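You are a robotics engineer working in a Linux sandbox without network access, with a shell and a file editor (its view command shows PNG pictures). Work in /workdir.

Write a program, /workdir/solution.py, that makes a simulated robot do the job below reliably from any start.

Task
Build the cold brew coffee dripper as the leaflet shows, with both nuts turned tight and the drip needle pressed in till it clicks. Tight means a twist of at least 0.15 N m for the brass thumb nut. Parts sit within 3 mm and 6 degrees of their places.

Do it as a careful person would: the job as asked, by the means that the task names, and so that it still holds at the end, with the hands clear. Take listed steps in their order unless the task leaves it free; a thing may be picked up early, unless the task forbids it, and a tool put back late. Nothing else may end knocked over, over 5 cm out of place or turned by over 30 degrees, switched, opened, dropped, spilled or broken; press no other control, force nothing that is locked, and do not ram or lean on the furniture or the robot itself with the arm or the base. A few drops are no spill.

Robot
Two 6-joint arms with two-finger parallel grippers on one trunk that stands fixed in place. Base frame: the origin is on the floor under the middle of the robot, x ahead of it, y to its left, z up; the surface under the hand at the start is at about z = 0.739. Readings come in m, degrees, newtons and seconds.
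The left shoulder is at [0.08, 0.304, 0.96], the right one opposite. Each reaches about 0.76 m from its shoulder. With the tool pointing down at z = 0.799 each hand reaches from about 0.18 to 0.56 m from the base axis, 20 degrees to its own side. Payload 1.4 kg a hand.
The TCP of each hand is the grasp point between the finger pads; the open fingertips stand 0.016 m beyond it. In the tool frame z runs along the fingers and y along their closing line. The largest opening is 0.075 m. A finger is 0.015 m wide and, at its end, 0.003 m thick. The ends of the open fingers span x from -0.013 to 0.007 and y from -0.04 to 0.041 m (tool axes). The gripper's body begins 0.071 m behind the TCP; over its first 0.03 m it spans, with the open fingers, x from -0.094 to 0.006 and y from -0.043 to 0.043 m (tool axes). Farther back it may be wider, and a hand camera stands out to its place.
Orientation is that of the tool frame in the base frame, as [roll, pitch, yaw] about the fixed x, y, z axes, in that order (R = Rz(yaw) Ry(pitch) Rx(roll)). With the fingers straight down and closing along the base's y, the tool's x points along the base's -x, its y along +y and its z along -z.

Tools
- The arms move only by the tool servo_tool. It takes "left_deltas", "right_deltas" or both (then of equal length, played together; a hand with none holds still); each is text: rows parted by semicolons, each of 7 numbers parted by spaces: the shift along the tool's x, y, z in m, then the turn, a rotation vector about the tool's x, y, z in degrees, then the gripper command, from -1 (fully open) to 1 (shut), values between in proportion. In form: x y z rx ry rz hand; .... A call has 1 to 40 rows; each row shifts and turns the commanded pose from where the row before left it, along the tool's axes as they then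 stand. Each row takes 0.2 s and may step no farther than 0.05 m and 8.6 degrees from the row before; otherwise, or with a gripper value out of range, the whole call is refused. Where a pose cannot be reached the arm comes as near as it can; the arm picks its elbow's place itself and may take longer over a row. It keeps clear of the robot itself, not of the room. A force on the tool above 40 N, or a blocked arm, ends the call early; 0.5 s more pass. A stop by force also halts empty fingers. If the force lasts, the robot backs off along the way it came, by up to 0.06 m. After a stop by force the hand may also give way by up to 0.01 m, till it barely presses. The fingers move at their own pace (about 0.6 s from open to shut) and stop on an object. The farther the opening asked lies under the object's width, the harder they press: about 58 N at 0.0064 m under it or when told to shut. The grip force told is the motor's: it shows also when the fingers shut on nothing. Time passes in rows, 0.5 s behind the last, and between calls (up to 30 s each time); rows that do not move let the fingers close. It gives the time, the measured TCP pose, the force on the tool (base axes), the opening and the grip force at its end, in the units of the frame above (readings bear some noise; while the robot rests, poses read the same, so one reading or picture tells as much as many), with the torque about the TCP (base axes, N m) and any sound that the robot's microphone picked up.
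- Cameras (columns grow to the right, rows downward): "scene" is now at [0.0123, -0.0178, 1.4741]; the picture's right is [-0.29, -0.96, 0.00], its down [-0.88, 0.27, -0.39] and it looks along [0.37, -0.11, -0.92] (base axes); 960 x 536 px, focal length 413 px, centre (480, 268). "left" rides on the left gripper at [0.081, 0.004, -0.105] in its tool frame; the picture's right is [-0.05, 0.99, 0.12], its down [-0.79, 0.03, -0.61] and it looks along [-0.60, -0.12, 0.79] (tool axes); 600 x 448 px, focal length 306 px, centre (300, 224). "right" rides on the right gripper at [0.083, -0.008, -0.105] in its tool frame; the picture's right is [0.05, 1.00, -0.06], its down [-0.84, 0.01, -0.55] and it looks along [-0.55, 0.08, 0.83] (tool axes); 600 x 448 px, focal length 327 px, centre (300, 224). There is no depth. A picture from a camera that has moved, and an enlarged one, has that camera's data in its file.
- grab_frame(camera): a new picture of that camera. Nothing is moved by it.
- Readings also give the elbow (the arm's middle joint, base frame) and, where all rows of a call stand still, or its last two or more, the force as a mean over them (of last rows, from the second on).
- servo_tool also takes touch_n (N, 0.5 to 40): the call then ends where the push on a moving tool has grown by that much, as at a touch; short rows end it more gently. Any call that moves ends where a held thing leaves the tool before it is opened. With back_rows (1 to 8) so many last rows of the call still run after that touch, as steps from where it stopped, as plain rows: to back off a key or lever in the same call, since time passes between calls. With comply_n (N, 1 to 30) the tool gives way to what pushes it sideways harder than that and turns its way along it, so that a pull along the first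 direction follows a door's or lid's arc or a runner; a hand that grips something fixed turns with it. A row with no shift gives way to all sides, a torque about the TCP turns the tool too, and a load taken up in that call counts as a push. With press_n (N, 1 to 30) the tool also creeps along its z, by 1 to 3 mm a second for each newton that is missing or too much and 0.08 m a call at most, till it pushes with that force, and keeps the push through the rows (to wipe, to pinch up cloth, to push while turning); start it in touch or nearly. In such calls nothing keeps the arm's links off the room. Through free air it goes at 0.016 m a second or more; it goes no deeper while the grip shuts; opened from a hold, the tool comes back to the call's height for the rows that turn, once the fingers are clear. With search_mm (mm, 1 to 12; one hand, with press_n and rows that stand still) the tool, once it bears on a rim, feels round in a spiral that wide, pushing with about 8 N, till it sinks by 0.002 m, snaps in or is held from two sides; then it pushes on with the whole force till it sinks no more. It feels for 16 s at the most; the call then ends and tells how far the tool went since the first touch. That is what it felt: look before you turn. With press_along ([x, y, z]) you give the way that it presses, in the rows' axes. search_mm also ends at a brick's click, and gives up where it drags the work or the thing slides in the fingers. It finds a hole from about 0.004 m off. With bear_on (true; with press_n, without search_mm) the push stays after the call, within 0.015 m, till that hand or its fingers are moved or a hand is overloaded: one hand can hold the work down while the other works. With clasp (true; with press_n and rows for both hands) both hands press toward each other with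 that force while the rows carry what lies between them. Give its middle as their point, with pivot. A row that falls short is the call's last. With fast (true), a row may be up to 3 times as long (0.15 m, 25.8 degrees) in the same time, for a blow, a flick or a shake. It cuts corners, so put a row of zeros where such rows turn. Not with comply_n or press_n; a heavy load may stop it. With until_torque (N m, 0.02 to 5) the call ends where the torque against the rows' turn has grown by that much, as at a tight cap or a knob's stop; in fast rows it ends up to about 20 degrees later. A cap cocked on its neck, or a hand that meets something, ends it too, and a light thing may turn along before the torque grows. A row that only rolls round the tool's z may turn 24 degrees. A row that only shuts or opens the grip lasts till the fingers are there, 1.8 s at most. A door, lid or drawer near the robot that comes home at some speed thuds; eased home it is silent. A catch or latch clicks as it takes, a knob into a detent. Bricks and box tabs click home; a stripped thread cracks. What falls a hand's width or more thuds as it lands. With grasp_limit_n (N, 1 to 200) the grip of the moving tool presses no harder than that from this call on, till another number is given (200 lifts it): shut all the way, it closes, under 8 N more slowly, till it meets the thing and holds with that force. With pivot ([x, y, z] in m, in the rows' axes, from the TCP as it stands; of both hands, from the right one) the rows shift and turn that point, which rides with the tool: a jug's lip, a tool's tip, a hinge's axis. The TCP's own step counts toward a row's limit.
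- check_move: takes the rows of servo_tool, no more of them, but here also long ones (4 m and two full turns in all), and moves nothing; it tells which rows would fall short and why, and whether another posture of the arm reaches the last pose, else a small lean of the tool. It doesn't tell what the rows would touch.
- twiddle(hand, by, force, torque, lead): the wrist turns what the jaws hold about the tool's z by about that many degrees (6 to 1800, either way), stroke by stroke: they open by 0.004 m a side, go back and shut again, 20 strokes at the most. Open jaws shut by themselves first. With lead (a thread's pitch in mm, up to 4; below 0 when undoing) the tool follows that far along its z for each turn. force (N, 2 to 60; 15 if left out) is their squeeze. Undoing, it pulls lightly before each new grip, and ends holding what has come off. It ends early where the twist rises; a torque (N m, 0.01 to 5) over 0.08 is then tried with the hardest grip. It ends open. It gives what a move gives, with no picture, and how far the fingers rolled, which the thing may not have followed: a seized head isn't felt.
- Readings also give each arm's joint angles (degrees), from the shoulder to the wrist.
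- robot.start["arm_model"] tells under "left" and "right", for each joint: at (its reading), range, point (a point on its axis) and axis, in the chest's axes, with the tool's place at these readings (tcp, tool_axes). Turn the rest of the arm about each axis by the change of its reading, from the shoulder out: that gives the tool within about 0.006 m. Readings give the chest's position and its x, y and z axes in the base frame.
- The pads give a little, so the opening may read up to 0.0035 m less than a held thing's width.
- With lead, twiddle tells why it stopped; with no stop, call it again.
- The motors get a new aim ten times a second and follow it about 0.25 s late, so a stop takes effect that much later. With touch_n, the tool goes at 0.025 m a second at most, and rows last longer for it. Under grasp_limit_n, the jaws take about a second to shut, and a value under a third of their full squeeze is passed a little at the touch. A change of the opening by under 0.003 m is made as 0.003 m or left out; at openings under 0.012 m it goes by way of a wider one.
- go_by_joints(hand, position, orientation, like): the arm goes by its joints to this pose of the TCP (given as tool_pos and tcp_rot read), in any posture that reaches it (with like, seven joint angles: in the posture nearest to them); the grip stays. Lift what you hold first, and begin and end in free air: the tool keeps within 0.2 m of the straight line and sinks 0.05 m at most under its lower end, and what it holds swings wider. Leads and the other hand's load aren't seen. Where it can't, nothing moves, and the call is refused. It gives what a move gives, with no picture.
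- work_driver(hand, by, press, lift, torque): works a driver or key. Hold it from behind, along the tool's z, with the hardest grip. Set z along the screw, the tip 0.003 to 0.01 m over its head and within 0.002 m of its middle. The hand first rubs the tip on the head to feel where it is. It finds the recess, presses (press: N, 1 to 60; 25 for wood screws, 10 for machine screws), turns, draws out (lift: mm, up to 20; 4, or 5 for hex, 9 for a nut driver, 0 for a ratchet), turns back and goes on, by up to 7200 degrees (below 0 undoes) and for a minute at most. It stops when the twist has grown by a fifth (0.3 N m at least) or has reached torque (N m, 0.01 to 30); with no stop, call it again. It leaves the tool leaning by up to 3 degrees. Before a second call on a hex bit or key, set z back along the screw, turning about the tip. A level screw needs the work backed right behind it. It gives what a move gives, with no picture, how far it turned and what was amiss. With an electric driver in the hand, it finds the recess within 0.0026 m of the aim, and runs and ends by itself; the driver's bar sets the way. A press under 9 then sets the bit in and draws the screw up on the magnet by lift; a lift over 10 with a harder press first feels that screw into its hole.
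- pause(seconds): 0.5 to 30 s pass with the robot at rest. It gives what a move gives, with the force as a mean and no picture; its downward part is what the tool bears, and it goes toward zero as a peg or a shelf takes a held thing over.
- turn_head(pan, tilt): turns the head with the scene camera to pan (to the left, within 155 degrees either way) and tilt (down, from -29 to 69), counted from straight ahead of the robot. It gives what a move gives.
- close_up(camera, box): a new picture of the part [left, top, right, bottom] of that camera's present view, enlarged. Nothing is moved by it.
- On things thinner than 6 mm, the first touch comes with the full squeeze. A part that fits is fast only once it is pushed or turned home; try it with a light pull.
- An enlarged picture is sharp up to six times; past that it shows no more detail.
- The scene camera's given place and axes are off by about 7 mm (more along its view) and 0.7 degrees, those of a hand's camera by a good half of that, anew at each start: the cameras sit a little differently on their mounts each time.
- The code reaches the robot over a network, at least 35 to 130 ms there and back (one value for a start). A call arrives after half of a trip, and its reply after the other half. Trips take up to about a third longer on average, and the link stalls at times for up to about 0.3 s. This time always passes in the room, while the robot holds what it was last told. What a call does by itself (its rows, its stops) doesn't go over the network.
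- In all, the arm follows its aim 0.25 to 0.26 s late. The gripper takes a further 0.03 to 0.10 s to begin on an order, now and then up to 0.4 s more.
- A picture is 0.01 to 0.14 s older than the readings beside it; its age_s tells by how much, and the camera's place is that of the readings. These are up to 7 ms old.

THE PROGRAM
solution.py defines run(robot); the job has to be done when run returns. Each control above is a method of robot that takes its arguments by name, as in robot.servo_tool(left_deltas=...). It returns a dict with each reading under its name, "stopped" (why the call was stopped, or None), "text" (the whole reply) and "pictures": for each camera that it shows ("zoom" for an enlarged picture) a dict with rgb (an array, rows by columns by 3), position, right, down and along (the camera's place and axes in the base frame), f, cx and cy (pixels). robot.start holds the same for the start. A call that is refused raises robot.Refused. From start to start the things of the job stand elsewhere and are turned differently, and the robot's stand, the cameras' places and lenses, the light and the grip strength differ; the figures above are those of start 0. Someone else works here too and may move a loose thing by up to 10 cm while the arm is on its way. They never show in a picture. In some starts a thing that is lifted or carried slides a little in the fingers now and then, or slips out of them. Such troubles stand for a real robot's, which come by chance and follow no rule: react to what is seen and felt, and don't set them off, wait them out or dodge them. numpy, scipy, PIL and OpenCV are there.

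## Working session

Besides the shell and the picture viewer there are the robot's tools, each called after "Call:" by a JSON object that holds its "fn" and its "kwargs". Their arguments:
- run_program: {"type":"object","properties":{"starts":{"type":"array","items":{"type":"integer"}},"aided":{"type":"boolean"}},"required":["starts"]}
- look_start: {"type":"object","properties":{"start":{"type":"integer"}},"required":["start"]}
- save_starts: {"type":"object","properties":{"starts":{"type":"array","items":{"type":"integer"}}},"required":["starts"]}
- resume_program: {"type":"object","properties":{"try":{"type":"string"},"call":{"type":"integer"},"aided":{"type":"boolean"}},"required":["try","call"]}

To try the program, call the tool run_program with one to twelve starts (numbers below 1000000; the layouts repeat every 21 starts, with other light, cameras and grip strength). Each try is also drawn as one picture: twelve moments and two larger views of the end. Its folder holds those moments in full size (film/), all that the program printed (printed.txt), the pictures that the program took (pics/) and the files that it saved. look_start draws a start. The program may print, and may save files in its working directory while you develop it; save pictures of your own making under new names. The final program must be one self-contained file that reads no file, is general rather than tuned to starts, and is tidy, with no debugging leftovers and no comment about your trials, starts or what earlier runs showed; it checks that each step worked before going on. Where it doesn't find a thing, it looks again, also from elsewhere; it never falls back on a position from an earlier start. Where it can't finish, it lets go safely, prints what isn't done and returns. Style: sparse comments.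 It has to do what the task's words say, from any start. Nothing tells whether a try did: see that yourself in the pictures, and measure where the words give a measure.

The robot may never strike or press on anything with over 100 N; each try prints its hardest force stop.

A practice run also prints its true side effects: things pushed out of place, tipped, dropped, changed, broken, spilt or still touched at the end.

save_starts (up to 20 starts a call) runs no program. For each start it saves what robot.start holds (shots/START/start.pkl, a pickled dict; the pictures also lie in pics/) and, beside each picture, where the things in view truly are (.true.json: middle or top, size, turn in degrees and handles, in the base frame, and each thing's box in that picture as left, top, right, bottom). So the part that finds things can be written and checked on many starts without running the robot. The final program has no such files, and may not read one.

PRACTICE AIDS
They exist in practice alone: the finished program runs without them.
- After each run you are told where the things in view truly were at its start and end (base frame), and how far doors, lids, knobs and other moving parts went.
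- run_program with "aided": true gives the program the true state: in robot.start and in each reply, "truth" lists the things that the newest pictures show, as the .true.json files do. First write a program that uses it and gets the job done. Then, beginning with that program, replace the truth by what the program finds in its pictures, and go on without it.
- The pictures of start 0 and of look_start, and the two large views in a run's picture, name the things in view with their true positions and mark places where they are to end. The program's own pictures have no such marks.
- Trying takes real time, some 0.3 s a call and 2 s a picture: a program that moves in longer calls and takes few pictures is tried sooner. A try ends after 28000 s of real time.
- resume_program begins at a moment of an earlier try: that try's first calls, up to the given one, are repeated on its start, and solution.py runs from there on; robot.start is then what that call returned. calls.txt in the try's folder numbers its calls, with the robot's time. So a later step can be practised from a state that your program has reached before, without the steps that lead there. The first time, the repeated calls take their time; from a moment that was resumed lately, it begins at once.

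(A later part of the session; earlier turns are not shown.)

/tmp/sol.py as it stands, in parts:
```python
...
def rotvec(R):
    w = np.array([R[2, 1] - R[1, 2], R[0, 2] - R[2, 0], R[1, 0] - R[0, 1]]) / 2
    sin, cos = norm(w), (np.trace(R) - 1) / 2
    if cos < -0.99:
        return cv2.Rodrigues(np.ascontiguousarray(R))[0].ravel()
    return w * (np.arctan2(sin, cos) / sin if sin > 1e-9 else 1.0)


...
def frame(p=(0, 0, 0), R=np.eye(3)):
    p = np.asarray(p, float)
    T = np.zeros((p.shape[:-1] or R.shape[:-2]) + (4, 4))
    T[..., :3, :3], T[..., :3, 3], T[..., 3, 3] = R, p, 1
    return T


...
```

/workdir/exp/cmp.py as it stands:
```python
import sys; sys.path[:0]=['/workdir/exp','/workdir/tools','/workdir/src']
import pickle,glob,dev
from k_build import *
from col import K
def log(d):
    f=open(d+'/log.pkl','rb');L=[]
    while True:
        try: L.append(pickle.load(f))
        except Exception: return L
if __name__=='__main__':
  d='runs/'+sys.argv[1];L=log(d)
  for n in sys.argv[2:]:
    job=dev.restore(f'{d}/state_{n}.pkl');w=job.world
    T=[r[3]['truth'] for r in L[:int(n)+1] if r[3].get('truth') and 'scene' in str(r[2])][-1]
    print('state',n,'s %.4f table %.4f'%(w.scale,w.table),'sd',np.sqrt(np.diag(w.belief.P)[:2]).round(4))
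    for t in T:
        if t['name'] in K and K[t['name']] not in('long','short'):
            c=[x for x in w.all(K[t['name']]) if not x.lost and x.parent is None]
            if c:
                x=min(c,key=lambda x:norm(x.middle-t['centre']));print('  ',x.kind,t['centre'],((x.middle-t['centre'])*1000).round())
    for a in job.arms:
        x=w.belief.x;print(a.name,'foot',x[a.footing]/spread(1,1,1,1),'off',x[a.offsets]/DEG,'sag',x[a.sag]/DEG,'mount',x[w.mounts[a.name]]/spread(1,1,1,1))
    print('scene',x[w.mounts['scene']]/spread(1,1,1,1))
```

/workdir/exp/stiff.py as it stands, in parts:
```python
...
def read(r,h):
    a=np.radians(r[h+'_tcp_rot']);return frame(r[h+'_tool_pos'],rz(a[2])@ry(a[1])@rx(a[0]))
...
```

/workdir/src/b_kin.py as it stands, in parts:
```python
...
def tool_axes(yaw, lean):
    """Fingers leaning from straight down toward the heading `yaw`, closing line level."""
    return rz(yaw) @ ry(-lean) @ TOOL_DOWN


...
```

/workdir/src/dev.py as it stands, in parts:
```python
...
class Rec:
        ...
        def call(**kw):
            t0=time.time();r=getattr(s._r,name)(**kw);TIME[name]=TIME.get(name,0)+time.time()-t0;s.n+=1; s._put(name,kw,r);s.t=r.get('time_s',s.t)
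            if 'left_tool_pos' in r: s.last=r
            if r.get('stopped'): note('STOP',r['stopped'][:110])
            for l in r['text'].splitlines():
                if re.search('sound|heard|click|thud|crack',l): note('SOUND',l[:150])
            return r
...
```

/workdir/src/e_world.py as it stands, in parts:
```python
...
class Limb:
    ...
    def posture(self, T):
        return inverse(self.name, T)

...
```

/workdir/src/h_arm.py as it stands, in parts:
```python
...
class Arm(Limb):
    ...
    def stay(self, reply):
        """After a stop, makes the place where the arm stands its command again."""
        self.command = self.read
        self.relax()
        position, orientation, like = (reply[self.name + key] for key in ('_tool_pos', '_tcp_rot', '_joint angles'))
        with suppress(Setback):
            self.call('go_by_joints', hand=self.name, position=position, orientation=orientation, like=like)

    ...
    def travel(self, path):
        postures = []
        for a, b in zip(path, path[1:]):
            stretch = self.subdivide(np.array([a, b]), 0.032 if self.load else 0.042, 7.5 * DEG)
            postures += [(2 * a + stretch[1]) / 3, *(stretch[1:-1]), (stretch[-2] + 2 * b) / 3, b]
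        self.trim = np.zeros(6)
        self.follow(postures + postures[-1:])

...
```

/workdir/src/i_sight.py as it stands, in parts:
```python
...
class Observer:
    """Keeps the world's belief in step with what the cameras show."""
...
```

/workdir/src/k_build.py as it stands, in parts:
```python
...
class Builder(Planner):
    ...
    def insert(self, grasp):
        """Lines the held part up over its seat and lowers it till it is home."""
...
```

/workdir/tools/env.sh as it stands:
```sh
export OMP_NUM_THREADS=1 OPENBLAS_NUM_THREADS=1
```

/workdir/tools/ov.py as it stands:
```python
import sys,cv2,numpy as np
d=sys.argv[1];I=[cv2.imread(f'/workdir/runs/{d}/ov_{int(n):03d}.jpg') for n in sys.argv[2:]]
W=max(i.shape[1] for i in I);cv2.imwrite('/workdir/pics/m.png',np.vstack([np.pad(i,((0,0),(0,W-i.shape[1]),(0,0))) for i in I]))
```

Call:
{"fn": "run_program", "kwargs": {"starts": [323,319,320,321], "aided": true}}

```text
start 323: the program ran to its end; ended at 1139 s after 753 calls; force stops 0; side effects: none; picture: runs/038_start323/film.png
truly, at the start (base frame, m): dripper base middle [0.345, 0.289, 0.757], turned 2.0 degrees; long post middle [0.565, 0.423, 0.833], turned -98.0 degrees; short post middle [0.566, 0.373, 0.812], turned -79.0 degrees; long post middle [0.565, 0.472, 0.833], turned -8.0 degrees; short post middle [0.566, 0.324, 0.812], turned -100.0 degrees; dripper shelf middle [0.332, 0.026, 0.758], turned 5.0 degrees; dripper shelf middle [0.334, -0.084, 0.764], turned -5.0 degrees; cork cup middle [0.566, 0.238, 0.761], turned 109.0 degrees; coffee beaker middle [0.529, 0.168, 0.789], turned -148.0 degrees; beaker funnel middle [0.495, 0.586, 0.756], turned -107.0 degrees; amber grounds glass middle [0.448, 0.46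, 0.777], turned 2.0 degrees; steel filter middle [0.301, 0.396, 0.77], turned -53.0 degrees; shower dish middle [0.64, 0.589, 0.753], turned -153.0 degrees; flask lid middle [0.588, 0.053, 0.752], turned 135.0 degrees; brass thumb nut middle [0.512, -0.064, 0.752], turned -74.0 degrees; brass thumb nut middle [0.495, -0.327, 0.752], turned 89.0 degrees
truly, at the end (base frame, m): dripper base middle [0.345, 0.289, 0.757], turned 2.0 degrees; long post middle [0.268, 0.286, 0.84], turned -180.0 degrees; short post middle [0.267, 0.286, 0.958], turned -92.0 degrees; long post middle [0.421, 0.292, 0.84], turned 1.0 degrees; short post middle [0.422, 0.292, 0.958], turned -92.0 degrees; dripper shelf middle [0.345, 0.289, 0.904], turned 2.0 degrees; dripper shelf middle [0.345, 0.289, 0.99], turned 2.0 degrees; cork cup middle [0.345, 0.288, 0.773], turned 24.0 degrees; coffee beaker middle [0.345, 0.289, 0.806], turned -128.0 degrees; beaker funnel middle [0.345, 0.289, 0.855], turned -173.0 degrees; amber grounds glass middle [0.345, 0.288, 0.913], turned -23.0 degrees; steel filter middle [0.344, 0.288, 0.91], turned -107.0 degrees; shower dish middle [0.345, 0.287, 0.95], turned 177.0 degrees; blue water flask middle [0.641, -0.231, 0.785], turned 43.0 degrees; flask lid middle [0.588, 0.053, 0.752], turned 135.0 degrees; brass thumb nut middle [0.267, 0.286, 1.004], turned 135.0 degrees

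start 319: the program ran to its end; ended at 1084 s after 699 calls; force stops 0; side effects: none; picture: runs/038_start319/film.png
truly, at the start (base frame, m): dripper base middle [0.427, -0.089, 0.761], turned -152.0 degrees; long post middle [0.607, 0.18, 0.828], turned -3.0 degrees; short post middle [0.609, 0.137, 0.81], turned 92.0 degrees; long post middle [0.605, 0.224, 0.828], turned 92.0 degrees; short post middle [0.611, 0.093, 0.81], turned 103.0 degrees; dripper shelf middle [0.577, -0.223, 0.769], turned 176.0 degrees; dripper shelf middle [0.602, -0.329, 0.769], turned -17.0 degrees; cork cup middle [0.413, 0.379, 0.764], turned 114.0 degrees; coffee beaker middle [0.597, 0.378, 0.789], turned -179.0 degrees; beaker funnel middle [0.399, 0.055, 0.76], turned 62.0 degrees; amber grounds glass middle [0.252, 0.335, 0.779], turned -116.0 degrees; steel filter middle [0.406, 0.141, 0.773], turned -161.0 degrees; shower dish middle [0.341, -0.506, 0.757], turned 48.0 degrees; blue water flask middle [0.505, -0.42, 0.785], turned 75.0 degrees; flask lid middle [0.294, 0.026, 0.756], turned 46.0 degrees; brass thumb nut middle [0.575, -0.423, 0.756], turned 60.0 degrees
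truly, at the end (base frame, m): dripper base middle [0.427, -0.089, 0.761], turned -152.0 degrees; long post middle [0.488, -0.057, 0.835], turned -64.0 degrees; short post middle [0.367, -0.122, 0.94], turned 24.0 degrees; long post middle [0.366, -0.122, 0.835], turned 26.0 degrees; short post middle [0.488, -0.057, 0.94], turned 24.0 degrees; dripper shelf middle [0.427, -0.089, 0.969], turned -152.0 degrees; dripper shelf middle [0.427, -0.09, 0.892], turned 28.0 degrees; cork cup middle [0.427, -0.089, 0.775], turned 55.0 degrees; coffee beaker middle [0.427, -0.088, 0.804], turned 123.0 degrees; beaker funnel middle [0.427, -0.088, 0.848], turned 46.0 degrees; amber grounds glass middle [0.428, -0.089, 0.9], turned -161.0 degrees; steel filter middle [0.428, -0.09, 0.898], turned 176.0 degrees; shower dish middle [0.428, -0.09, 0.933], turned 114.0 degrees; blue water flask middle [0.427, -0.089, 0.989], turned 120.0 degrees; flask lid middle [0.427, -0.09, 1.028], turned 21.0 degrees; brass thumb nut middle [0.488, -0.057, 0.981], turned 63.0 degrees
The dripper is built.

start 320: the program ran to its end; ended at 517 s after 378 calls; force stops 0; side effects: none; picture: runs/038_start320/film.png
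truly, at the start (base frame, m): dripper base middle [0.447, -0.061, 0.755], turned -99.0 degrees; long post middle [0.633, 0.191, 0.821], turned 95.0 degrees; short post middle [0.642, 0.149, 0.803], turned 112.0 degrees; long post middle [0.624, 0.233, 0.821], turned -165.0 degrees; short post middle [0.652, 0.107, 0.803], turned 14.0 degrees; dripper shelf middle [0.567, -0.21, 0.763], turned 162.0 degrees; dripper shelf middle [0.562, -0.324, 0.763], turned -175.0 degrees; cork cup middle [0.254, -0.321, 0.758], turned 163.0 degrees; coffee beaker middle [0.527, 0.156, 0.783], turned 31.0 degrees; beaker funnel middle [0.579, 0.013, 0.754], turned 150.0 degrees; amber grounds glass middle [0.613, -0.052, 0.773], turned 19.0 degrees; steel filter middle [0.381, 0.279, 0.767], turned -72.0 degrees; shower dish middle [0.395, 0.357, 0.752], turned 37.0 degrees; blue water flask middle [0.512, 0.285, 0.779], turned -147.0 degrees; flask lid middle [0.305, 0.119, 0.751], turned 91.0 degrees; brass thumb nut middle [0.402, -0.457, 0.751], turned -91.0 degrees
truly, at the end (base frame, m): dripper base middle [0.447, -0.061, 0.755], turned -99.0 degrees; long post middle [0.458, 0.005, 0.828], turned 81.0 degrees; short post middle [0.437, -0.128, 0.931], turned 81.0 degrees; long post middle [0.437, -0.128, 0.828], turned 171.0 degrees; short post middle [0.651, 0.107, 0.803], turned 14.0 degrees; dripper shelf middle [0.567, -0.21, 0.763], turned 162.0 degrees; dripper shelf middle [0.448, -0.061, 0.884], turned -99.0 degrees; cork cup middle [0.447, -0.061, 0.769], turned -100.0 degrees; coffee beaker middle [0.448, -0.062, 0.798], turned 4.0 degrees; beaker funnel middle [0.448, -0.062, 0.841], turned 136.0 degrees; amber grounds glass middle [0.447, -0.062, 0.892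], turned 20.0 degrees; steel filter middle [0.448, -0.062, 0.889], turned -111.0 degrees; shower dish middle [0.447, -0.062, 0.924], turned -16.0 degrees; blue water flask middle [0.512, 0.285, 0.779], turned -147.0 degrees; flask lid middle [0.305, 0.119, 0.751], turned 91.0 degrees; brass thumb nut middle [0.402, -0.457, 0.751], turned -91.0 degrees

start 321: the program ran to its end; ended at 429 s after 276 calls; force stops 0; side effects: none; picture: runs/038_start321/film.png
truly, at the start (base frame, m): dripper base middle [0.502, 0.082, 0.761], turned 18.0 degrees; long post middle [0.589, 0.378, 0.836], turned -2.0 degrees; short post middle [0.586, 0.329, 0.815], turned -105.0 degrees; long post middle [0.593, 0.426, 0.836], turned 177.0 degrees; short post middle [0.582, 0.281, 0.815], turned 5.0 degrees; dripper shelf middle [0.447, -0.09, 0.763], turned -16.0 degrees; dripper shelf middle [0.435, -0.182, 0.768], turned -25.0 degrees; cork cup middle [0.271, 0.3, 0.764], turned -158.0 degrees; coffee beaker middle [0.41, 0.282, 0.792], turned 23.0 degrees; beaker funnel middle [0.196, -0.018, 0.76], turned 12.0 degrees; amber grounds glass middle [0.71, 0.478, 0.781], turned -52.0 degrees; steel filter middle [0.571, -0.125, 0.774], turned -152.0 degrees; shower dish middle [0.273, 0.444, 0.757], turned -29.0 degrees; blue water flask middle [0.365, 0.389, 0.788], turned 168.0 degrees; flask lid middle [0.316, 0.154, 0.756], turned 84.0 degrees; brass thumb nut middle [0.293, -0.044, 0.756], turned -75.0 degrees
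truly, at the end (base frame, m): dripper base middle [0.502, 0.082, 0.761], turned 18.0 degrees; long post middle [0.429, 0.058, 0.843], turned -72.0 degrees; short post middle [0.586, 0.329, 0.815], turned -105.0 degrees; long post middle [0.574, 0.105, 0.843], turned 108.0 degrees; short post middle [0.582, 0.281, 0.815], turned 5.0 degrees; dripper shelf middle [0.447, -0.09, 0.763], turned -16.0 degrees; dripper shelf middle [0.501, 0.081, 0.906], turned 18.0 degrees; cork cup middle [0.502, 0.081, 0.777], turned -139.0 degrees; coffee beaker middle [0.503, 0.081, 0.809], turned -1.0 degrees; beaker funnel middle [0.503, 0.081, 0.858], turned 142.0 degrees; amber grounds glass middle [0.647, 0.369, 0.776], turned 26.0 degrees; steel filter middle [0.571, -0.125, 0.774], turned -152.0 degrees; shower dish middle [0.273, 0.444, 0.757], turned -29.0 degrees; blue water flask middle [0.365, 0.389, 0.788], turned 168.0 degrees; flask lid middle [0.316, 0.154, 0.756], turned 84.0 degrees; brass thumb nut middle [0.293, -0.044, 0.756], turned -75.0 degrees
```

```bash
cd /workdir && for s in 323 320 321; do echo "=== $s"; grep -n -E "SETBACK|SOUND|STOP|Traceback|Error|plan .* inf" runs/038_start$s/say.txt | cut -c1-150 | head -24; done; cat tools/s.sh
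```

```text
=== 323
228:268/382/569 SETBACK Astray('the short has been moved')
354:414/630/1136 STOP stopped in row 13 (left hand): the torque grew by the amount asked; the commanded pose is now the measured one
392:452/674/1245 SETBACK Setback("something is in the hand's way")
403:468/692/1265 SETBACK Setback("something is in the hand's way")
414:484/710/1287 SETBACK Setback("something is in the hand's way")
425:500/728/1308 SETBACK Setback("something is in the hand's way")
436:516/747/1329 SETBACK Setback("something is in the hand's way")
453:543/795/1384 SETBACK Astray('the nut has been moved')
511:618/972/1865 STOP stopped in row 7 (left hand): the torque grew by the amount asked; the commanded pose is now the measured one
538:646/1004/1942 SETBACK Setback("something is in the hand's way")
548:662/1024/1966 SETBACK Setback("something is in the hand's way")
558:678/1046/1991 SETBACK Setback("something is in the hand's way")
567:690/1059/2008 SETBACK Astray('the flask has been moved')
580:707/1080/2033 SETBACK Setback("something is in the hand's way")
590:723/1102/2056 SETBACK Setback("something is in the hand's way")
599:735/1116/2074 SETBACK Astray('the flask has been moved')
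612:752/1138/2100 SETBACK Setback("something is in the hand's way")
=== 320
272:311/439/627 SETBACK Astray('the short is no longer where it was')
288:323/456/648 SETBACK Astray('the short is no longer where it was')
304:335/473/668 SETBACK Astray('the short is no longer where it was')
318:345/480/686 plan short inf
319:345/480/690 SETBACK Setback('the short is out of reach')
330:353/490/701 plan short inf
331:353/490/705 SETBACK Setback('the short is out of reach')
342:361/497/716 plan short inf
343:361/497/720 SETBACK Setback('the short is out of reach')
354:369/504/732 plan short inf
355:369/504/736 SETBACK Setback('the short is out of reach')
366:377/511/747 plan short inf
367:377/511/751 SETBACK Setback('the short is out of reach')
=== 321
199:217/316/449 STOP stopped in row 6 (left hand): the held thing left the tool; the commanded pose is now the measured one
200:218/317/450 SETBACK Stopped('stopped in row 6 (left hand): the held thing left the tool; the commanded pose is now the measured one')
215:227/323/464 plan amber inf
216:227/323/464 plan amber inf
217:227/323/477 SETBACK Setback('the amber is out of reach')
232:235/342/495 plan amber inf
233:235/342/495 plan amber inf
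234:235/342/507 SETBACK Setback('the amber is out of reach')
249:243/357/523 plan amber inf
250:243/357/523 plan amber inf
251:243/357/535 SETBACK Setback('the amber is out of reach')
266:251/372/550 plan amber inf
267:251/372/550 plan amber inf
268:251/372/562 SETBACK Setback('the amber is out of reach')
283:259/386/576 plan amber inf
284:259/386/576 plan amber inf
285:259/386/587 SETBACK Setback('the amber is out of reach')
300:267/401/603 plan amber inf
301:267/401/603 plan amber inf
302:267/401/614 SETBACK Setback('the amber is out of reach')
317:275/416/628 plan amber inf
318:275/416/629 plan amber inf
319:275/416/640 SETBACK Setback('the amber is out of reach')
#!/bin/bash
# short log of runs
for d in "$@"; do echo "## $d"; grep -E 'SETBACK|STOP|SOUND|final|Trace|Error|seated False|screw|misfit|leaving|pressed|plan .*(inf|\[0\.)' $d/say.txt | grep -v 'torque grew' | cut -c1-125; grep checkpoint $d/say.txt | sed -n '1p;4p;$p' | cut -c1-60; grep truth $d/say.txt | tail -1 | sed -E 's/ t0//g; s/\. +/ /g; s/ +/ /g' ; done
```

```bash
cd /workdir && sed -n '386,404p;444,462p;532,570p' runs/038_start323/say.txt | grep -v "review\|truth" | cut -c1-170; echo; sed -n '264,332p' runs/038_start320/say.txt | grep -v "review\|truth"| cut -c1-190; echo;  sed -n '190,232p' runs/038_start321/say.txt | grep -v "review\|truth"| cut -c1-190
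```

```text
444/656/1231   misfit 0.256 [-1.11 -0.31 -0. ]
444/656/1231 == checkpoint 13 s 1.0647 table 0.7433 real 1231 cpu 56 {'servo_tool': 1040, 'turn_head': 1, 'pause': 4, 'grab_frame': 14, 'close_up': 107, 'go_by_joints': 3
444/656/1232 plan nut 4.69 right [-4. 38. 107. 11. -0. -0.] lean 24 24 [0. 0. 1. 0.44 0.11 0.74]
448/667/1241     sight#141 nut 0.81 0.81/60 0.93/52 z2 1 d [-0.08 -0.61 0.64]
450/671/1243    settle [5.1 -4.02 0.05] 0.646 [0. 0. 0. 0. 0. 0.]
452/674/1245 SETBACK Setback("something is in the hand's way")
461/679/1255 plan nut 4.69 right [-4. 38. 107. 11. -0. -0.] lean 24 24 [0. 0. 1. 0.44 0.11 0.74]
464/685/1260     sight#142 nut 0.81 0.81/60 0.94/51 z2 0 d [0.06 0.06 -0.03]
466/688/1263    settle [5.1 -3.72 -0.48] 0.458 [0. 0. 0. 0. 0. 0.]
468/692/1265 SETBACK Setback("something is in the hand's way")
525/752/1340 plan nut 5.54 right [-4. 33. 129. -25. -0. -0.] lean 43 43 [0. 0. 1. 0.44 0.11 0.74]
528/758/1345     sight#146 nut 0.79 0.84/60 0.96/17 z2 1 d [-0.8 0.09 -0.7 ]
530/762/1347    settle [4.63 -2.83 0.01] 0.472 [0. 0. 0. 0. 0. 0.]
531/764/1349    settle [0.64 -1.69 -1.63] 0.346 [0.17 -0.48 0.95 -0.22 0.36 -0.06]
532/766/1350    settle [1.4 -0.64 0.33] 0.155 [0.28 -0.74 1.22 -0.42 0.36 -0.17]
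533/767/1352  gap 25.7 26 [-1.04 0.3 0.52]
536/774/1362     sight#147 nut 0.71 0.69 0.82/51 z2 1 d [-0.73 -0.38 -1.02]
539/779/1369 plan nut 3.43 left [-27. 41. 100. 23. 0. 0.] lean 16 16 home
543/795/1384     sight#148 nut 0.64 0.68 0.79/59 0.86/8 z2 14 d [18.43 -1.66 -0.31]
543/795/1384 SETBACK Astray('the nut has been moved')
553/806/1401     sight#149 short,shelf,short,dish,shelf,base 0.85 0.84/1316 z2 4 d [0.08 -0.16 0.03]
638/986/1925   misfit 0.563 [-0.75 0.59 -0. ]
638/986/1925 == checkpoint 14 s 1.0646 table 0.7436 real 1925 cpu 82 {'servo_tool': 1642, 'turn_head': 1, 'pause': 13, 'grab_frame': 18, 'close_up': 158, 'go_by_joints': 
638/986/1925 plan flask 4.33 right [8. 39. 118. -43. -0. 0.] lean 65 65 home
642/997/1935     sight#170 flask 0.77 0.55/628 0.62/672 z2 6 d [0.88 -0.56 -1.22]
644/1001/1938    settle [14.87 -6.63 7.1 ] 3.1 [0. 0. 0. 0. 0. 0.]
646/1004/1942 SETBACK Setback("something is in the hand's way")
655/1011/1952 plan flask 4.34 right [8. 39. 118. -43. -0. -0.] lean 65 65 home
658/1018/1959     sight#171 flask 0.77 0.55/635 0.61/707 z2 1 d [0.22 -0.24 -0.29]
660/1021/1962    settle [15.16 -5.92 7.69] 3.09 [0. 0. 0. 0. 0. 0.]
662/1024/1966 SETBACK Setback("something is in the hand's way")
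671/1031/1977 plan flask 4.48 right [8. 42. 115. -38. -0. -0.] lean 61 61 home
674/1038/1982     sight#172 flask 0.76 0.53/645 0.61/772 z2 1 d [0.2 -0.33 0.02]
676/1042/1987    settle [13.92 -1.22 6.65] 2.84 [0. 0. 0. 0. 0. 0.]
678/1046/1991 SETBACK Setback("something is in the hand's way")
687/1053/2002 plan flask 4.71 right [8. 42. 115. -38. -0. -0.] lean 61 61 home
690/1059/2008     sight#173 flask 0.44 0.73 0.55/749 0.61/681 z2 7 d [15.04 0.23 -0.14]
690/1059/2008 SETBACK Astray('the flask has been moved')

306/430/616   down -1.5 [-0.24 -0.02 1.07] [4.2 -6.6 1.9]
309/434/622     sight#112 long,dish,shelf,long,funnel,base 0.72 0.70 0.69/208 z2 0 d [0.23 0.07 0.46]
309/434/622     sight#113 short 0.75 0.77/238 z2 0 d [-0.01 0.02 0.03]
309/434/622   seated True [0. 0.01 0.02] 0.0458
309/434/622 == checkpoint 10 s 0.9353 table 0.7426 real 622 cpu 45 {'servo_tool': 489, 'turn_head': 1, 'pause': 1, 'grab_frame': 6, 'close_up': 73}
309/434/622 plan short 2.98 left [-23. 67. 54. 18. 26. 26.] lean 48 48 home
311/439/627     sight#114 short 0.35 0.48 0.53/241 z2 10 d [-17.05 -4.14 -1.16]
311/439/627 SETBACK Astray('the short is no longer where it was')
320/447/641 find short 1.20 (0.95 0.60 0.67) [664. 110.] 0.79 (0.46 1.00 0.83) [212. 590.] 0.74 (0.40 1.00 0.70) [236. 590.] 0.73 (0.45 1.00 0.57) [ 228. -650.]
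321/447/643     sight#115 long,short,dish,shelf,long,base 0.82 0.80/1459 z2 6 d [-0.02 0.07 -0.04]
321/447/643   sway [0.03 -0.68 -0.19 0.16 0.07 0.14]
321/447/643 plan short 2.87 left [-23. 66. 55. 16. 25. 25.] lean 48 48 home
323/456/648     sight#116 short 0.37 0.51 0.56/242 z2 8 d [-14.69 -0.77 -1.65]
323/456/648 SETBACK Astray('the short is no longer where it was')
332/463/660 find short 1.20 (0.95 0.60 0.70) [664. 110.] 0.80 (0.46 1.00 0.76) [212. 590.] 0.74 (0.40 1.00 0.73) [236. 590.] 0.73 (0.46 1.00 0.57) [ 232. -646.]
333/463/662     sight#117 long,short,dish,shelf,long,base 0.82 0.80/1453 z2 3 d [0.01 0.01 -0.04]
333/463/662   sway [0.02 -0.71 -0.22 0.17 0.07 0.15]
333/463/662 plan short 3.07 left [-23. 64. 63. 8. 27. 24.] lean 52 52 home
335/473/668     sight#118 short 0.35 0.44 0.49/216 z2 7 d [-14.11 0.98 -1.2 ]
335/473/668 SETBACK Astray('the short is no longer where it was')
344/480/682 find short 1.19 (0.95 0.81 0.68) [638. 105.] lying 1.13 (0.96 0.81 0.68) [638. 105.] lying 0.73 (0.39 1.00 0.71) [212. 590.] 0.73 (0.39 1.00 0.71) [236. 590.]
345/480/686     sight#119 long,short,dish,shelf,long,base 0.82 0.80/1444 z2 2 d [-0. 0.01 -0.04]
345/480/686   sway [0.02 -0.73 -0.25 0.18 0.07 0.16]
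345/480/686 plan short inf
345/480/690 SETBACK Setback('the short is out of reach')
353/490/701 plan short inf
353/490/705 SETBACK Setback('the short is out of reach')

207/297/429   seated True [0.32 -0.28 0.13] 0.196
207/297/429 == checkpoint 6 s 1.0510 table 0.7474 real 429 cpu 34 {'servo_tool': 326, 'turn_head': 1, 'pause': 1, 'grab_frame': 7, 'close_up': 55}
207/297/429 plan amber 3.26 left [12. 68. 50. 12. 14. 11.] lean 52 52 home
210/303/435     sight#76 amber 0.77 0.48/443 0.65/435 z2 2 d [-1.08 0.89 -1.23]
212/307/438    settle [-2.52 0.65 -1.78] 0.436 [0. 0. 0. 0. 0. 0.]
213/309/439    settle [-1.52 1.35 -1.65] 0.29 [-0.05 0.25 -0.6 0.07 -0.03 -0.27]
214/311/441    settle [0.32 0.95 0.09] 0.0649 [-0.07 0.3 -0.83 0.2 0.05 0.02]
215/312/443  gap 55.6 56.8 [-1.97 0.13 0.97]
217/316/449 STOP stopped in row 6 (left hand): the held thing left the tool; the commanded pose is now the measured one
218/317/450 SETBACK Stopped('stopped in row 6 (left hand): the held thing left the tool; the commanded pose is now the measured one')
227/323/464 find amber 0.97 (0.66 0.61 0.89) [657. 402.] lying 0.91 (0.67 0.62 0.88) [653. 403.] lying 0.89 (0.65 0.62 0.88) [657. 402.] lying 0.74 (0.43 0.60 0.90) [653. 403.] lying
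227/323/464 plan amber inf
227/323/464 plan amber inf
227/323/477 SETBACK Setback('the amber is out of reach')
235/342/495 plan amber inf
```

```bash
cd /workdir && . tools/env.sh && python - <<'EOF'
import sys; sys.path[:0]=['exp']
from cmp import *
L=log('runs/038_start323')
for n,name,kw,d in L:
    if n in (412,413,414,415,416,417,616,617,618,619,620,621) and 'right_tool_pos' in d: print(n,name,d['right_tool_pos'],d['right_tcp_rot'])
EOF
grep -n "find short\|find rack\|find long" runs/038_start320/say.txt | head -6 | cut -c1-190; sed -n '20,34p' runs/038_start320/say.txt | cut -c1-170;  python tools/ov.py 038_start320 114 116 118
```

```text
412 servo_tool [0.1649, -0.5283, 1.0118] [-178.8, 0.4, 118.3]
413 servo_tool [0.1649, -0.5283, 1.0118] [-178.8, 0.4, 118.3]
414 servo_tool [0.1652, -0.5284, 1.0119] [-178.8, 0.5, 118.3]
415 go_by_joints [0.1653, -0.5284, 1.0119] [-178.8, 0.5, 118.3]
416 servo_tool [0.1653, -0.5284, 1.0119] [-178.8, 0.5, 118.3]
417 servo_tool [0.1653, -0.5284, 1.0119] [-178.8, 0.5, 118.3]
616 servo_tool [0.1665, -0.527, 1.0132] [-179.0, 1.1, 117.9]
617 servo_tool [0.1665, -0.5271, 1.0132] [-179.0, 1.1, 117.9]
618 servo_tool [0.1665, -0.5272, 1.0131] [-178.9, 1.1, 117.9]
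619 go_by_joints [0.1665, -0.5272, 1.013] [-178.9, 1.1, 117.9]
620 servo_tool [0.1665, -0.5272, 1.013] [-178.9, 1.1, 117.9]
621 servo_tool [0.1665, -0.5272, 1.013] [-178.9, 1.1, 117.9]
4:11/9/19 find long 1.19 (0.87 1.00 0.80) [636. 230.] 1.18 (0.86 0.90 0.79) [644. 186.]
5:11/9/20 find long 1.18 (0.86 0.90 0.79) [644. 186.] 0.78 (0.47 1.00 0.66) [216. 590.]
6:11/9/21 find short 1.23 (0.91 0.85 0.79) [652. 142.] 0.72 (0.40 1.00 0.64) [212. 590.]
7:11/9/23 find short 1.27 (0.96 0.69 0.76) [676. 102.] 0.81 (0.50 0.96 0.66) [ 232. -654.] 0.78 (0.44 1.00 0.84) [ 252. -310.] 0.77 (0.43 1.00 0.79) [ 260. -318.]
8:11/9/24 find rack 1.12 (0.85 0.65 0.60) [651. 191.] 0.94 (0.67 0.75 0.60) [647. 215.]
282:320/447/641 find short 1.20 (0.95 0.60 0.67) [664. 110.] 0.79 (0.46 1.00 0.83) [212. 590.] 0.74 (0.40 1.00 0.70) [236. 590.] 0.73 (0.45 1.00 0.57) [ 228. -650.]
11/9/31 find filter 1.14 (0.83 1.00 0.67) [392. 278.] 1.14 (0.83 1.00 0.67) [384. 270.]
11/9/31 find nut 1.22 (0.96 1.00 0.91) [ 472. -546.] 1.22 (0.96 1.00 0.92) [ 408. -474.]
11/9/32 find nut 1.22 (0.96 1.00 0.92) [ 408. -474.] 1.22 (0.96 1.00 0.91) [ 416. -482.]
11/9/32 find beaker 0.74 (0.57 0.97 0.35) [540. 154.] 0.54 (0.39 1.00 0.29) [520. 146.] 0.51 (0.38 0.85 0.29) [560. 158.] 0.45 (0.21 1.00 0.50) [612. 538.]
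13/32/47     sight#1 long,long,needle,short,short,filter,dish,lid 0.82 0.79 0.76 0.80/1316 z2 34 d [-9.57 1.01 1.51]
13/32/47 find beaker 0.87 (0.60 0.37 0.66) [536. 154.] 0.69 (0.47 0.29 0.67) [552. 142.] 0.66 (0.60 0.19 0.53) [580. 122.] 0.60 (0.53 0.19 0.55) [532. 170.]
15/36/50     sight#2 base,long,long,shelf,shelf,needle,short,short 0.81 0.78 0.82/1412 z2 12 d [1.8 -1.53 -2.09]
19/43/56     sight#3 base,shelf,long,long,shelf,needle,short,lid 0.85 0.86/1454 z2 9 d [-1.17 2.62 2.42]
22/50/62     sight#4 base,shelf,shelf,short,short,funnel,nut,nut 0.83 0.80/2247 z2 11 d [-1.02 2.39 0.76]
24/53/65     sight#5 base,shelf,shelf,long,long,short,short,needle 0.85 0.86/1200 z2 3 d [0.25 0.81 0.24]
26/56/68     sight#6 long,long,short,short,needle 0.72 0.69 0.73/1065 z2 15 d [-1.47 0.3 1.79]
28/59/72     sight#7 base,shelf,shelf,long,long,short,needle,short 0.85 0.82 0.86/867 z2 22 d [-1.21 -1.35 3.1 ]
29/63/75 == checkpoint 0 s 0.9340 table 0.7419 real 75 cpu 16 {'servo_tool': 39, 'turn_head': 1, 'pause': 1, 'grab_frame': 6, 'close_up': 4}
29/63/75    truth s 0.935 [0.447, -0.061, 0.755] -99
29/63/75 plan cup 2.28 right [-10. 5. 151. 20. -7. -56.] lean 8 8 home
```

View /workdir/pics/m.png

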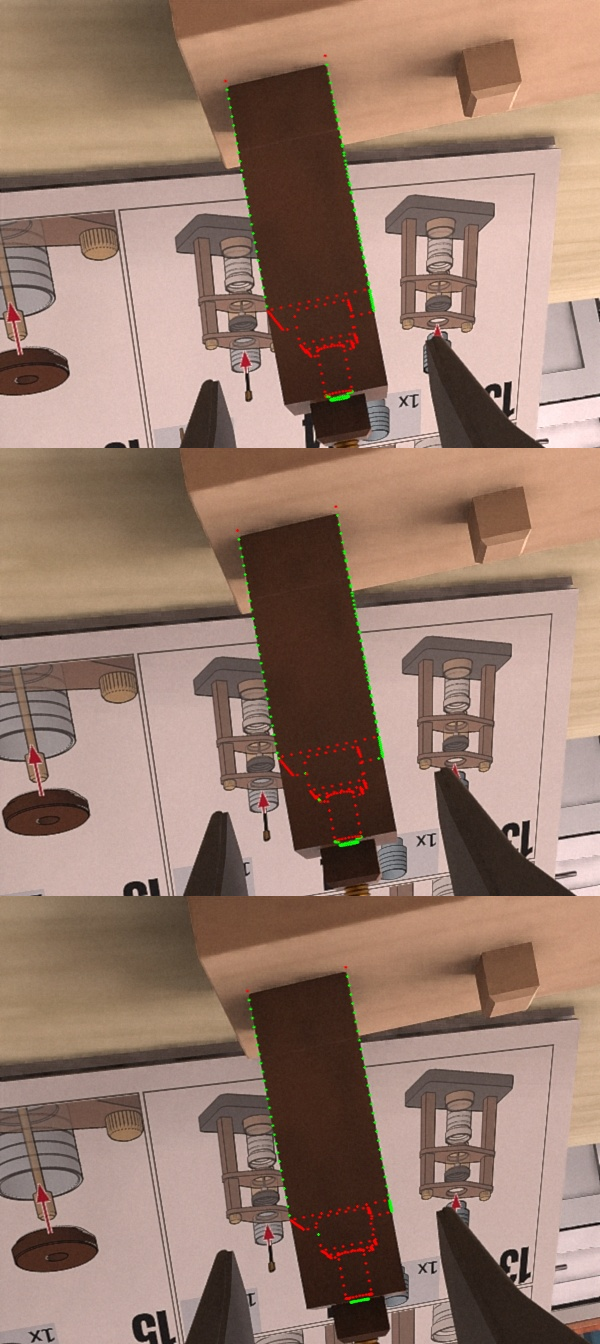

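```bash
cd /workdir && cat > solution.py <<'EOF'
import sys; sys.path.insert(0,'/workdir/src')
from k_build import *
def run(robot):
    job=Observer(robot);L,R=job.arms
    for a in job.arms: a.travel([a.aim,a.parked])
    far=R.posture(frame((.55,-.1,1.0),tool_axes(0,.6)))
    def probe(s):
        R.travel([R.aim,far]);print(s,((R.read-R.command)[:3,3]/MM).round(1),(rotvec(R.read[:3,:3]@R.command[:3,:3].T)/DEG).round(1));R.travel([R.aim,R.parked])
    probe('base');probe('base')
    L.stay(job.call('pause',seconds=.5));probe('left gbj')
    r=job.call('servo_tool',left_deltas='; '.join(['0 0 0 0 0 8 -1']*8),until_torque=0.02,touch_n=.5);print(r['stopped']);probe('left stop')
    R.stay(job.call('pause',seconds=.5));probe('right gbj')
    job.call('turn_head',pan=0,tilt=50);probe('head')
EOF
cat exp/svr.py; ls runs | tr '\n' ' '
```

```text
"""Replays surveys of aided runs and compares with the truth."""
import sys; sys.path[:0]=['/workdir/exp','/workdir/tools']
from replay import *
from col import K
def one(d):
    R=Replay('/workdir/runs/'+d,0,60);R.start=R.get(0);dev.OUT=open('/tmp/sv_%s.txt'%d,'w');dev.sighted=lambda j,p,t,tried,fit:note('sight',[round(r[0],2) for r in tried],'z2 %.0f'%(fit.x@fit.x))
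    job=Builder(R)
    try: job.survey()
    except (End,AssertionError) as e: print(d,'ended',repr(e))
    w=job.world;T=[R.L[n][2]['truth'] for n in range(12) if R.L[n][2].get('truth')][-1];E=[]
    for t in T:
        if t['name'] in K and K[t['name']] not in('long','short'):
            c=[x for x in w.all(K[t['name']]) if not x.lost]
            if c: E.append(min([(x.middle-t['centre'])*1000 for x in c],key=norm))
    x=w.belief.x
    return '%s s %.3f/%.3f+-%.3f table %.1f+-%.1f err %s sd %s scene %s lost %s'%(d,w.scale,T[0]['size'][0]/.2,w.belief.P[0,0]**.5,(w.table-T[0]['foot_top_z'][0])/MM,w.belief.P[1,1]**.5/MM,np.mean(E,0),np.std(E,0),x[w.mounts['scene']]/spread(1,1,1,1),[t.kind for t in w.things if t.lost])+''.join('\n    %s foot %s off %s sag %s ahead %s'%(a.name[0],x[a.footing]/spread(1,1,1,1),x[a.offsets]/DEG,x[a.sag][1:5]/DEG,a.error_ahead(x).mean(0)/MM) for a in job.arms)
if __name__=='__main__':
    from multiprocessing import Pool
    with Pool(2) as P: print(*P.map(one,sys.argv[1:]),sep='\n')
003_start0 004_start0 005_start0 006_start0 006_start2 007_start0 008_start0 009_start0 010_start105 010_start106 011_start107 011_start108 011_start109 011_start110 011_start111 011_start112 011_start113 011_start114 011_start115 011_start116 012_start117 012_start118 012_start119 012_start120 012_start121 012_start122 012_start123 012_start124 012_start125 013_start0 014_start0 014_start2 015_start0 016_start0 017_start2 017_start3 018_start2 018_start3 019_start0 020_start0 020_start2 021_start2 022_start0 022_start2 023_start2 024_start2 025_start0 025_start2 026_start2 027_start2 028_start2 029_start12 029_start16 030_start16 031_start16 031_start3 032_start16 033_start220 033_start226 034_start211 034_start223 034_start224 034_start229 035_start301 035_start302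 036_start302 037_start302 038_start319 038_start320 038_start321 038_start323 
```

Call:
{"fn": "run_program", "kwargs": {"starts": [323], "aided": true}}

```text
start 323: the program ran to its end; ended at 77 s after 20 calls; force stops 0; side effects: none; picture: runs/039_start323/film.png
truly, at the start (base frame, m): dripper base middle [0.345, 0.289, 0.757], turned 2.0 degrees; long post middle [0.565, 0.423, 0.833], turned -98.0 degrees; short post middle [0.566, 0.373, 0.812], turned -79.0 degrees; long post middle [0.565, 0.472, 0.833], turned -8.0 degrees; short post middle [0.566, 0.324, 0.812], turned -100.0 degrees; dripper shelf middle [0.332, 0.026, 0.758], turned 5.0 degrees; dripper shelf middle [0.334, -0.084, 0.764], turned -5.0 degrees; cork cup middle [0.566, 0.238, 0.761], turned 109.0 degrees; coffee beaker middle [0.529, 0.168, 0.789], turned -148.0 degrees; beaker funnel middle [0.495, 0.586, 0.756], turned -107.0 degrees; amber grounds glass middle [0.448, 0.46, 0.777], turned 2.0 degrees; steel filter middle [0.301, 0.396, 0.77], turned -53.0 degrees; shower dish middle [0.64, 0.589, 0.753], turned -153.0 degrees; flask lid middle [0.588, 0.053, 0.752], turned 135.0 degrees; brass thumb nut middle [0.512, -0.064, 0.752], turned -74.0 degrees; brass thumb nut middle [0.495, -0.327, 0.752], turned 89.0 degrees
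truly, at the end (base frame, m): dripper base middle [0.345, 0.289, 0.757], turned 2.0 degrees; long post middle [0.565, 0.423, 0.833], turned -98.0 degrees; short post middle [0.566, 0.373, 0.812], turned -79.0 degrees; long post middle [0.565, 0.472, 0.833], turned -8.0 degrees; short post middle [0.566, 0.324, 0.812], turned -100.0 degrees; dripper shelf middle [0.332, 0.026, 0.758], turned 5.0 degrees; dripper shelf middle [0.334, -0.084, 0.764], turned -5.0 degrees; cork cup middle [0.566, 0.238, 0.761], turned 109.0 degrees; coffee beaker middle [0.529, 0.168, 0.789], turned -148.0 degrees; beaker funnel middle [0.495, 0.586, 0.756], turned -107.0 degrees; amber grounds glass middle [0.448, 0.46, 0.777], turned 2.0 degrees; steel filter middle [0.301, 0.396, 0.77], turned -53.0 degrees; shower dish middle [0.64, 0.589, 0.753], turned -153.0 degrees; blue water flask middle [0.6, -0.222, 0.785], turned 40.0 degrees; flask lid middle [0.588, 0.053, 0.752], turned 135.0 degrees; brass thumb nut middle [0.512, -0.064, 0.752], turned -74.0 degrees
base [-1.2 -0.2  1.2] [0.1 0.6 0.5]
base [-1.6 -0.  -0.4] [0.1 0.6 0.5]
left gbj [-2.  -0.4  0.3] [0.1 0.6 0.5]
stopped in row 2 (left hand): the force on the tool changed by as much as was asked; the commanded pose now lies on the row's line, as far along as the tool got
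left stop [-2.1 -3.2 -4.2] [-0.4  0.8  0.4]
right gbj [-2.  -1.   0.9] [0.  0.5 0.5]
head [-2.3 -0.3 -1.3] [0.  0.5 0.7]
```

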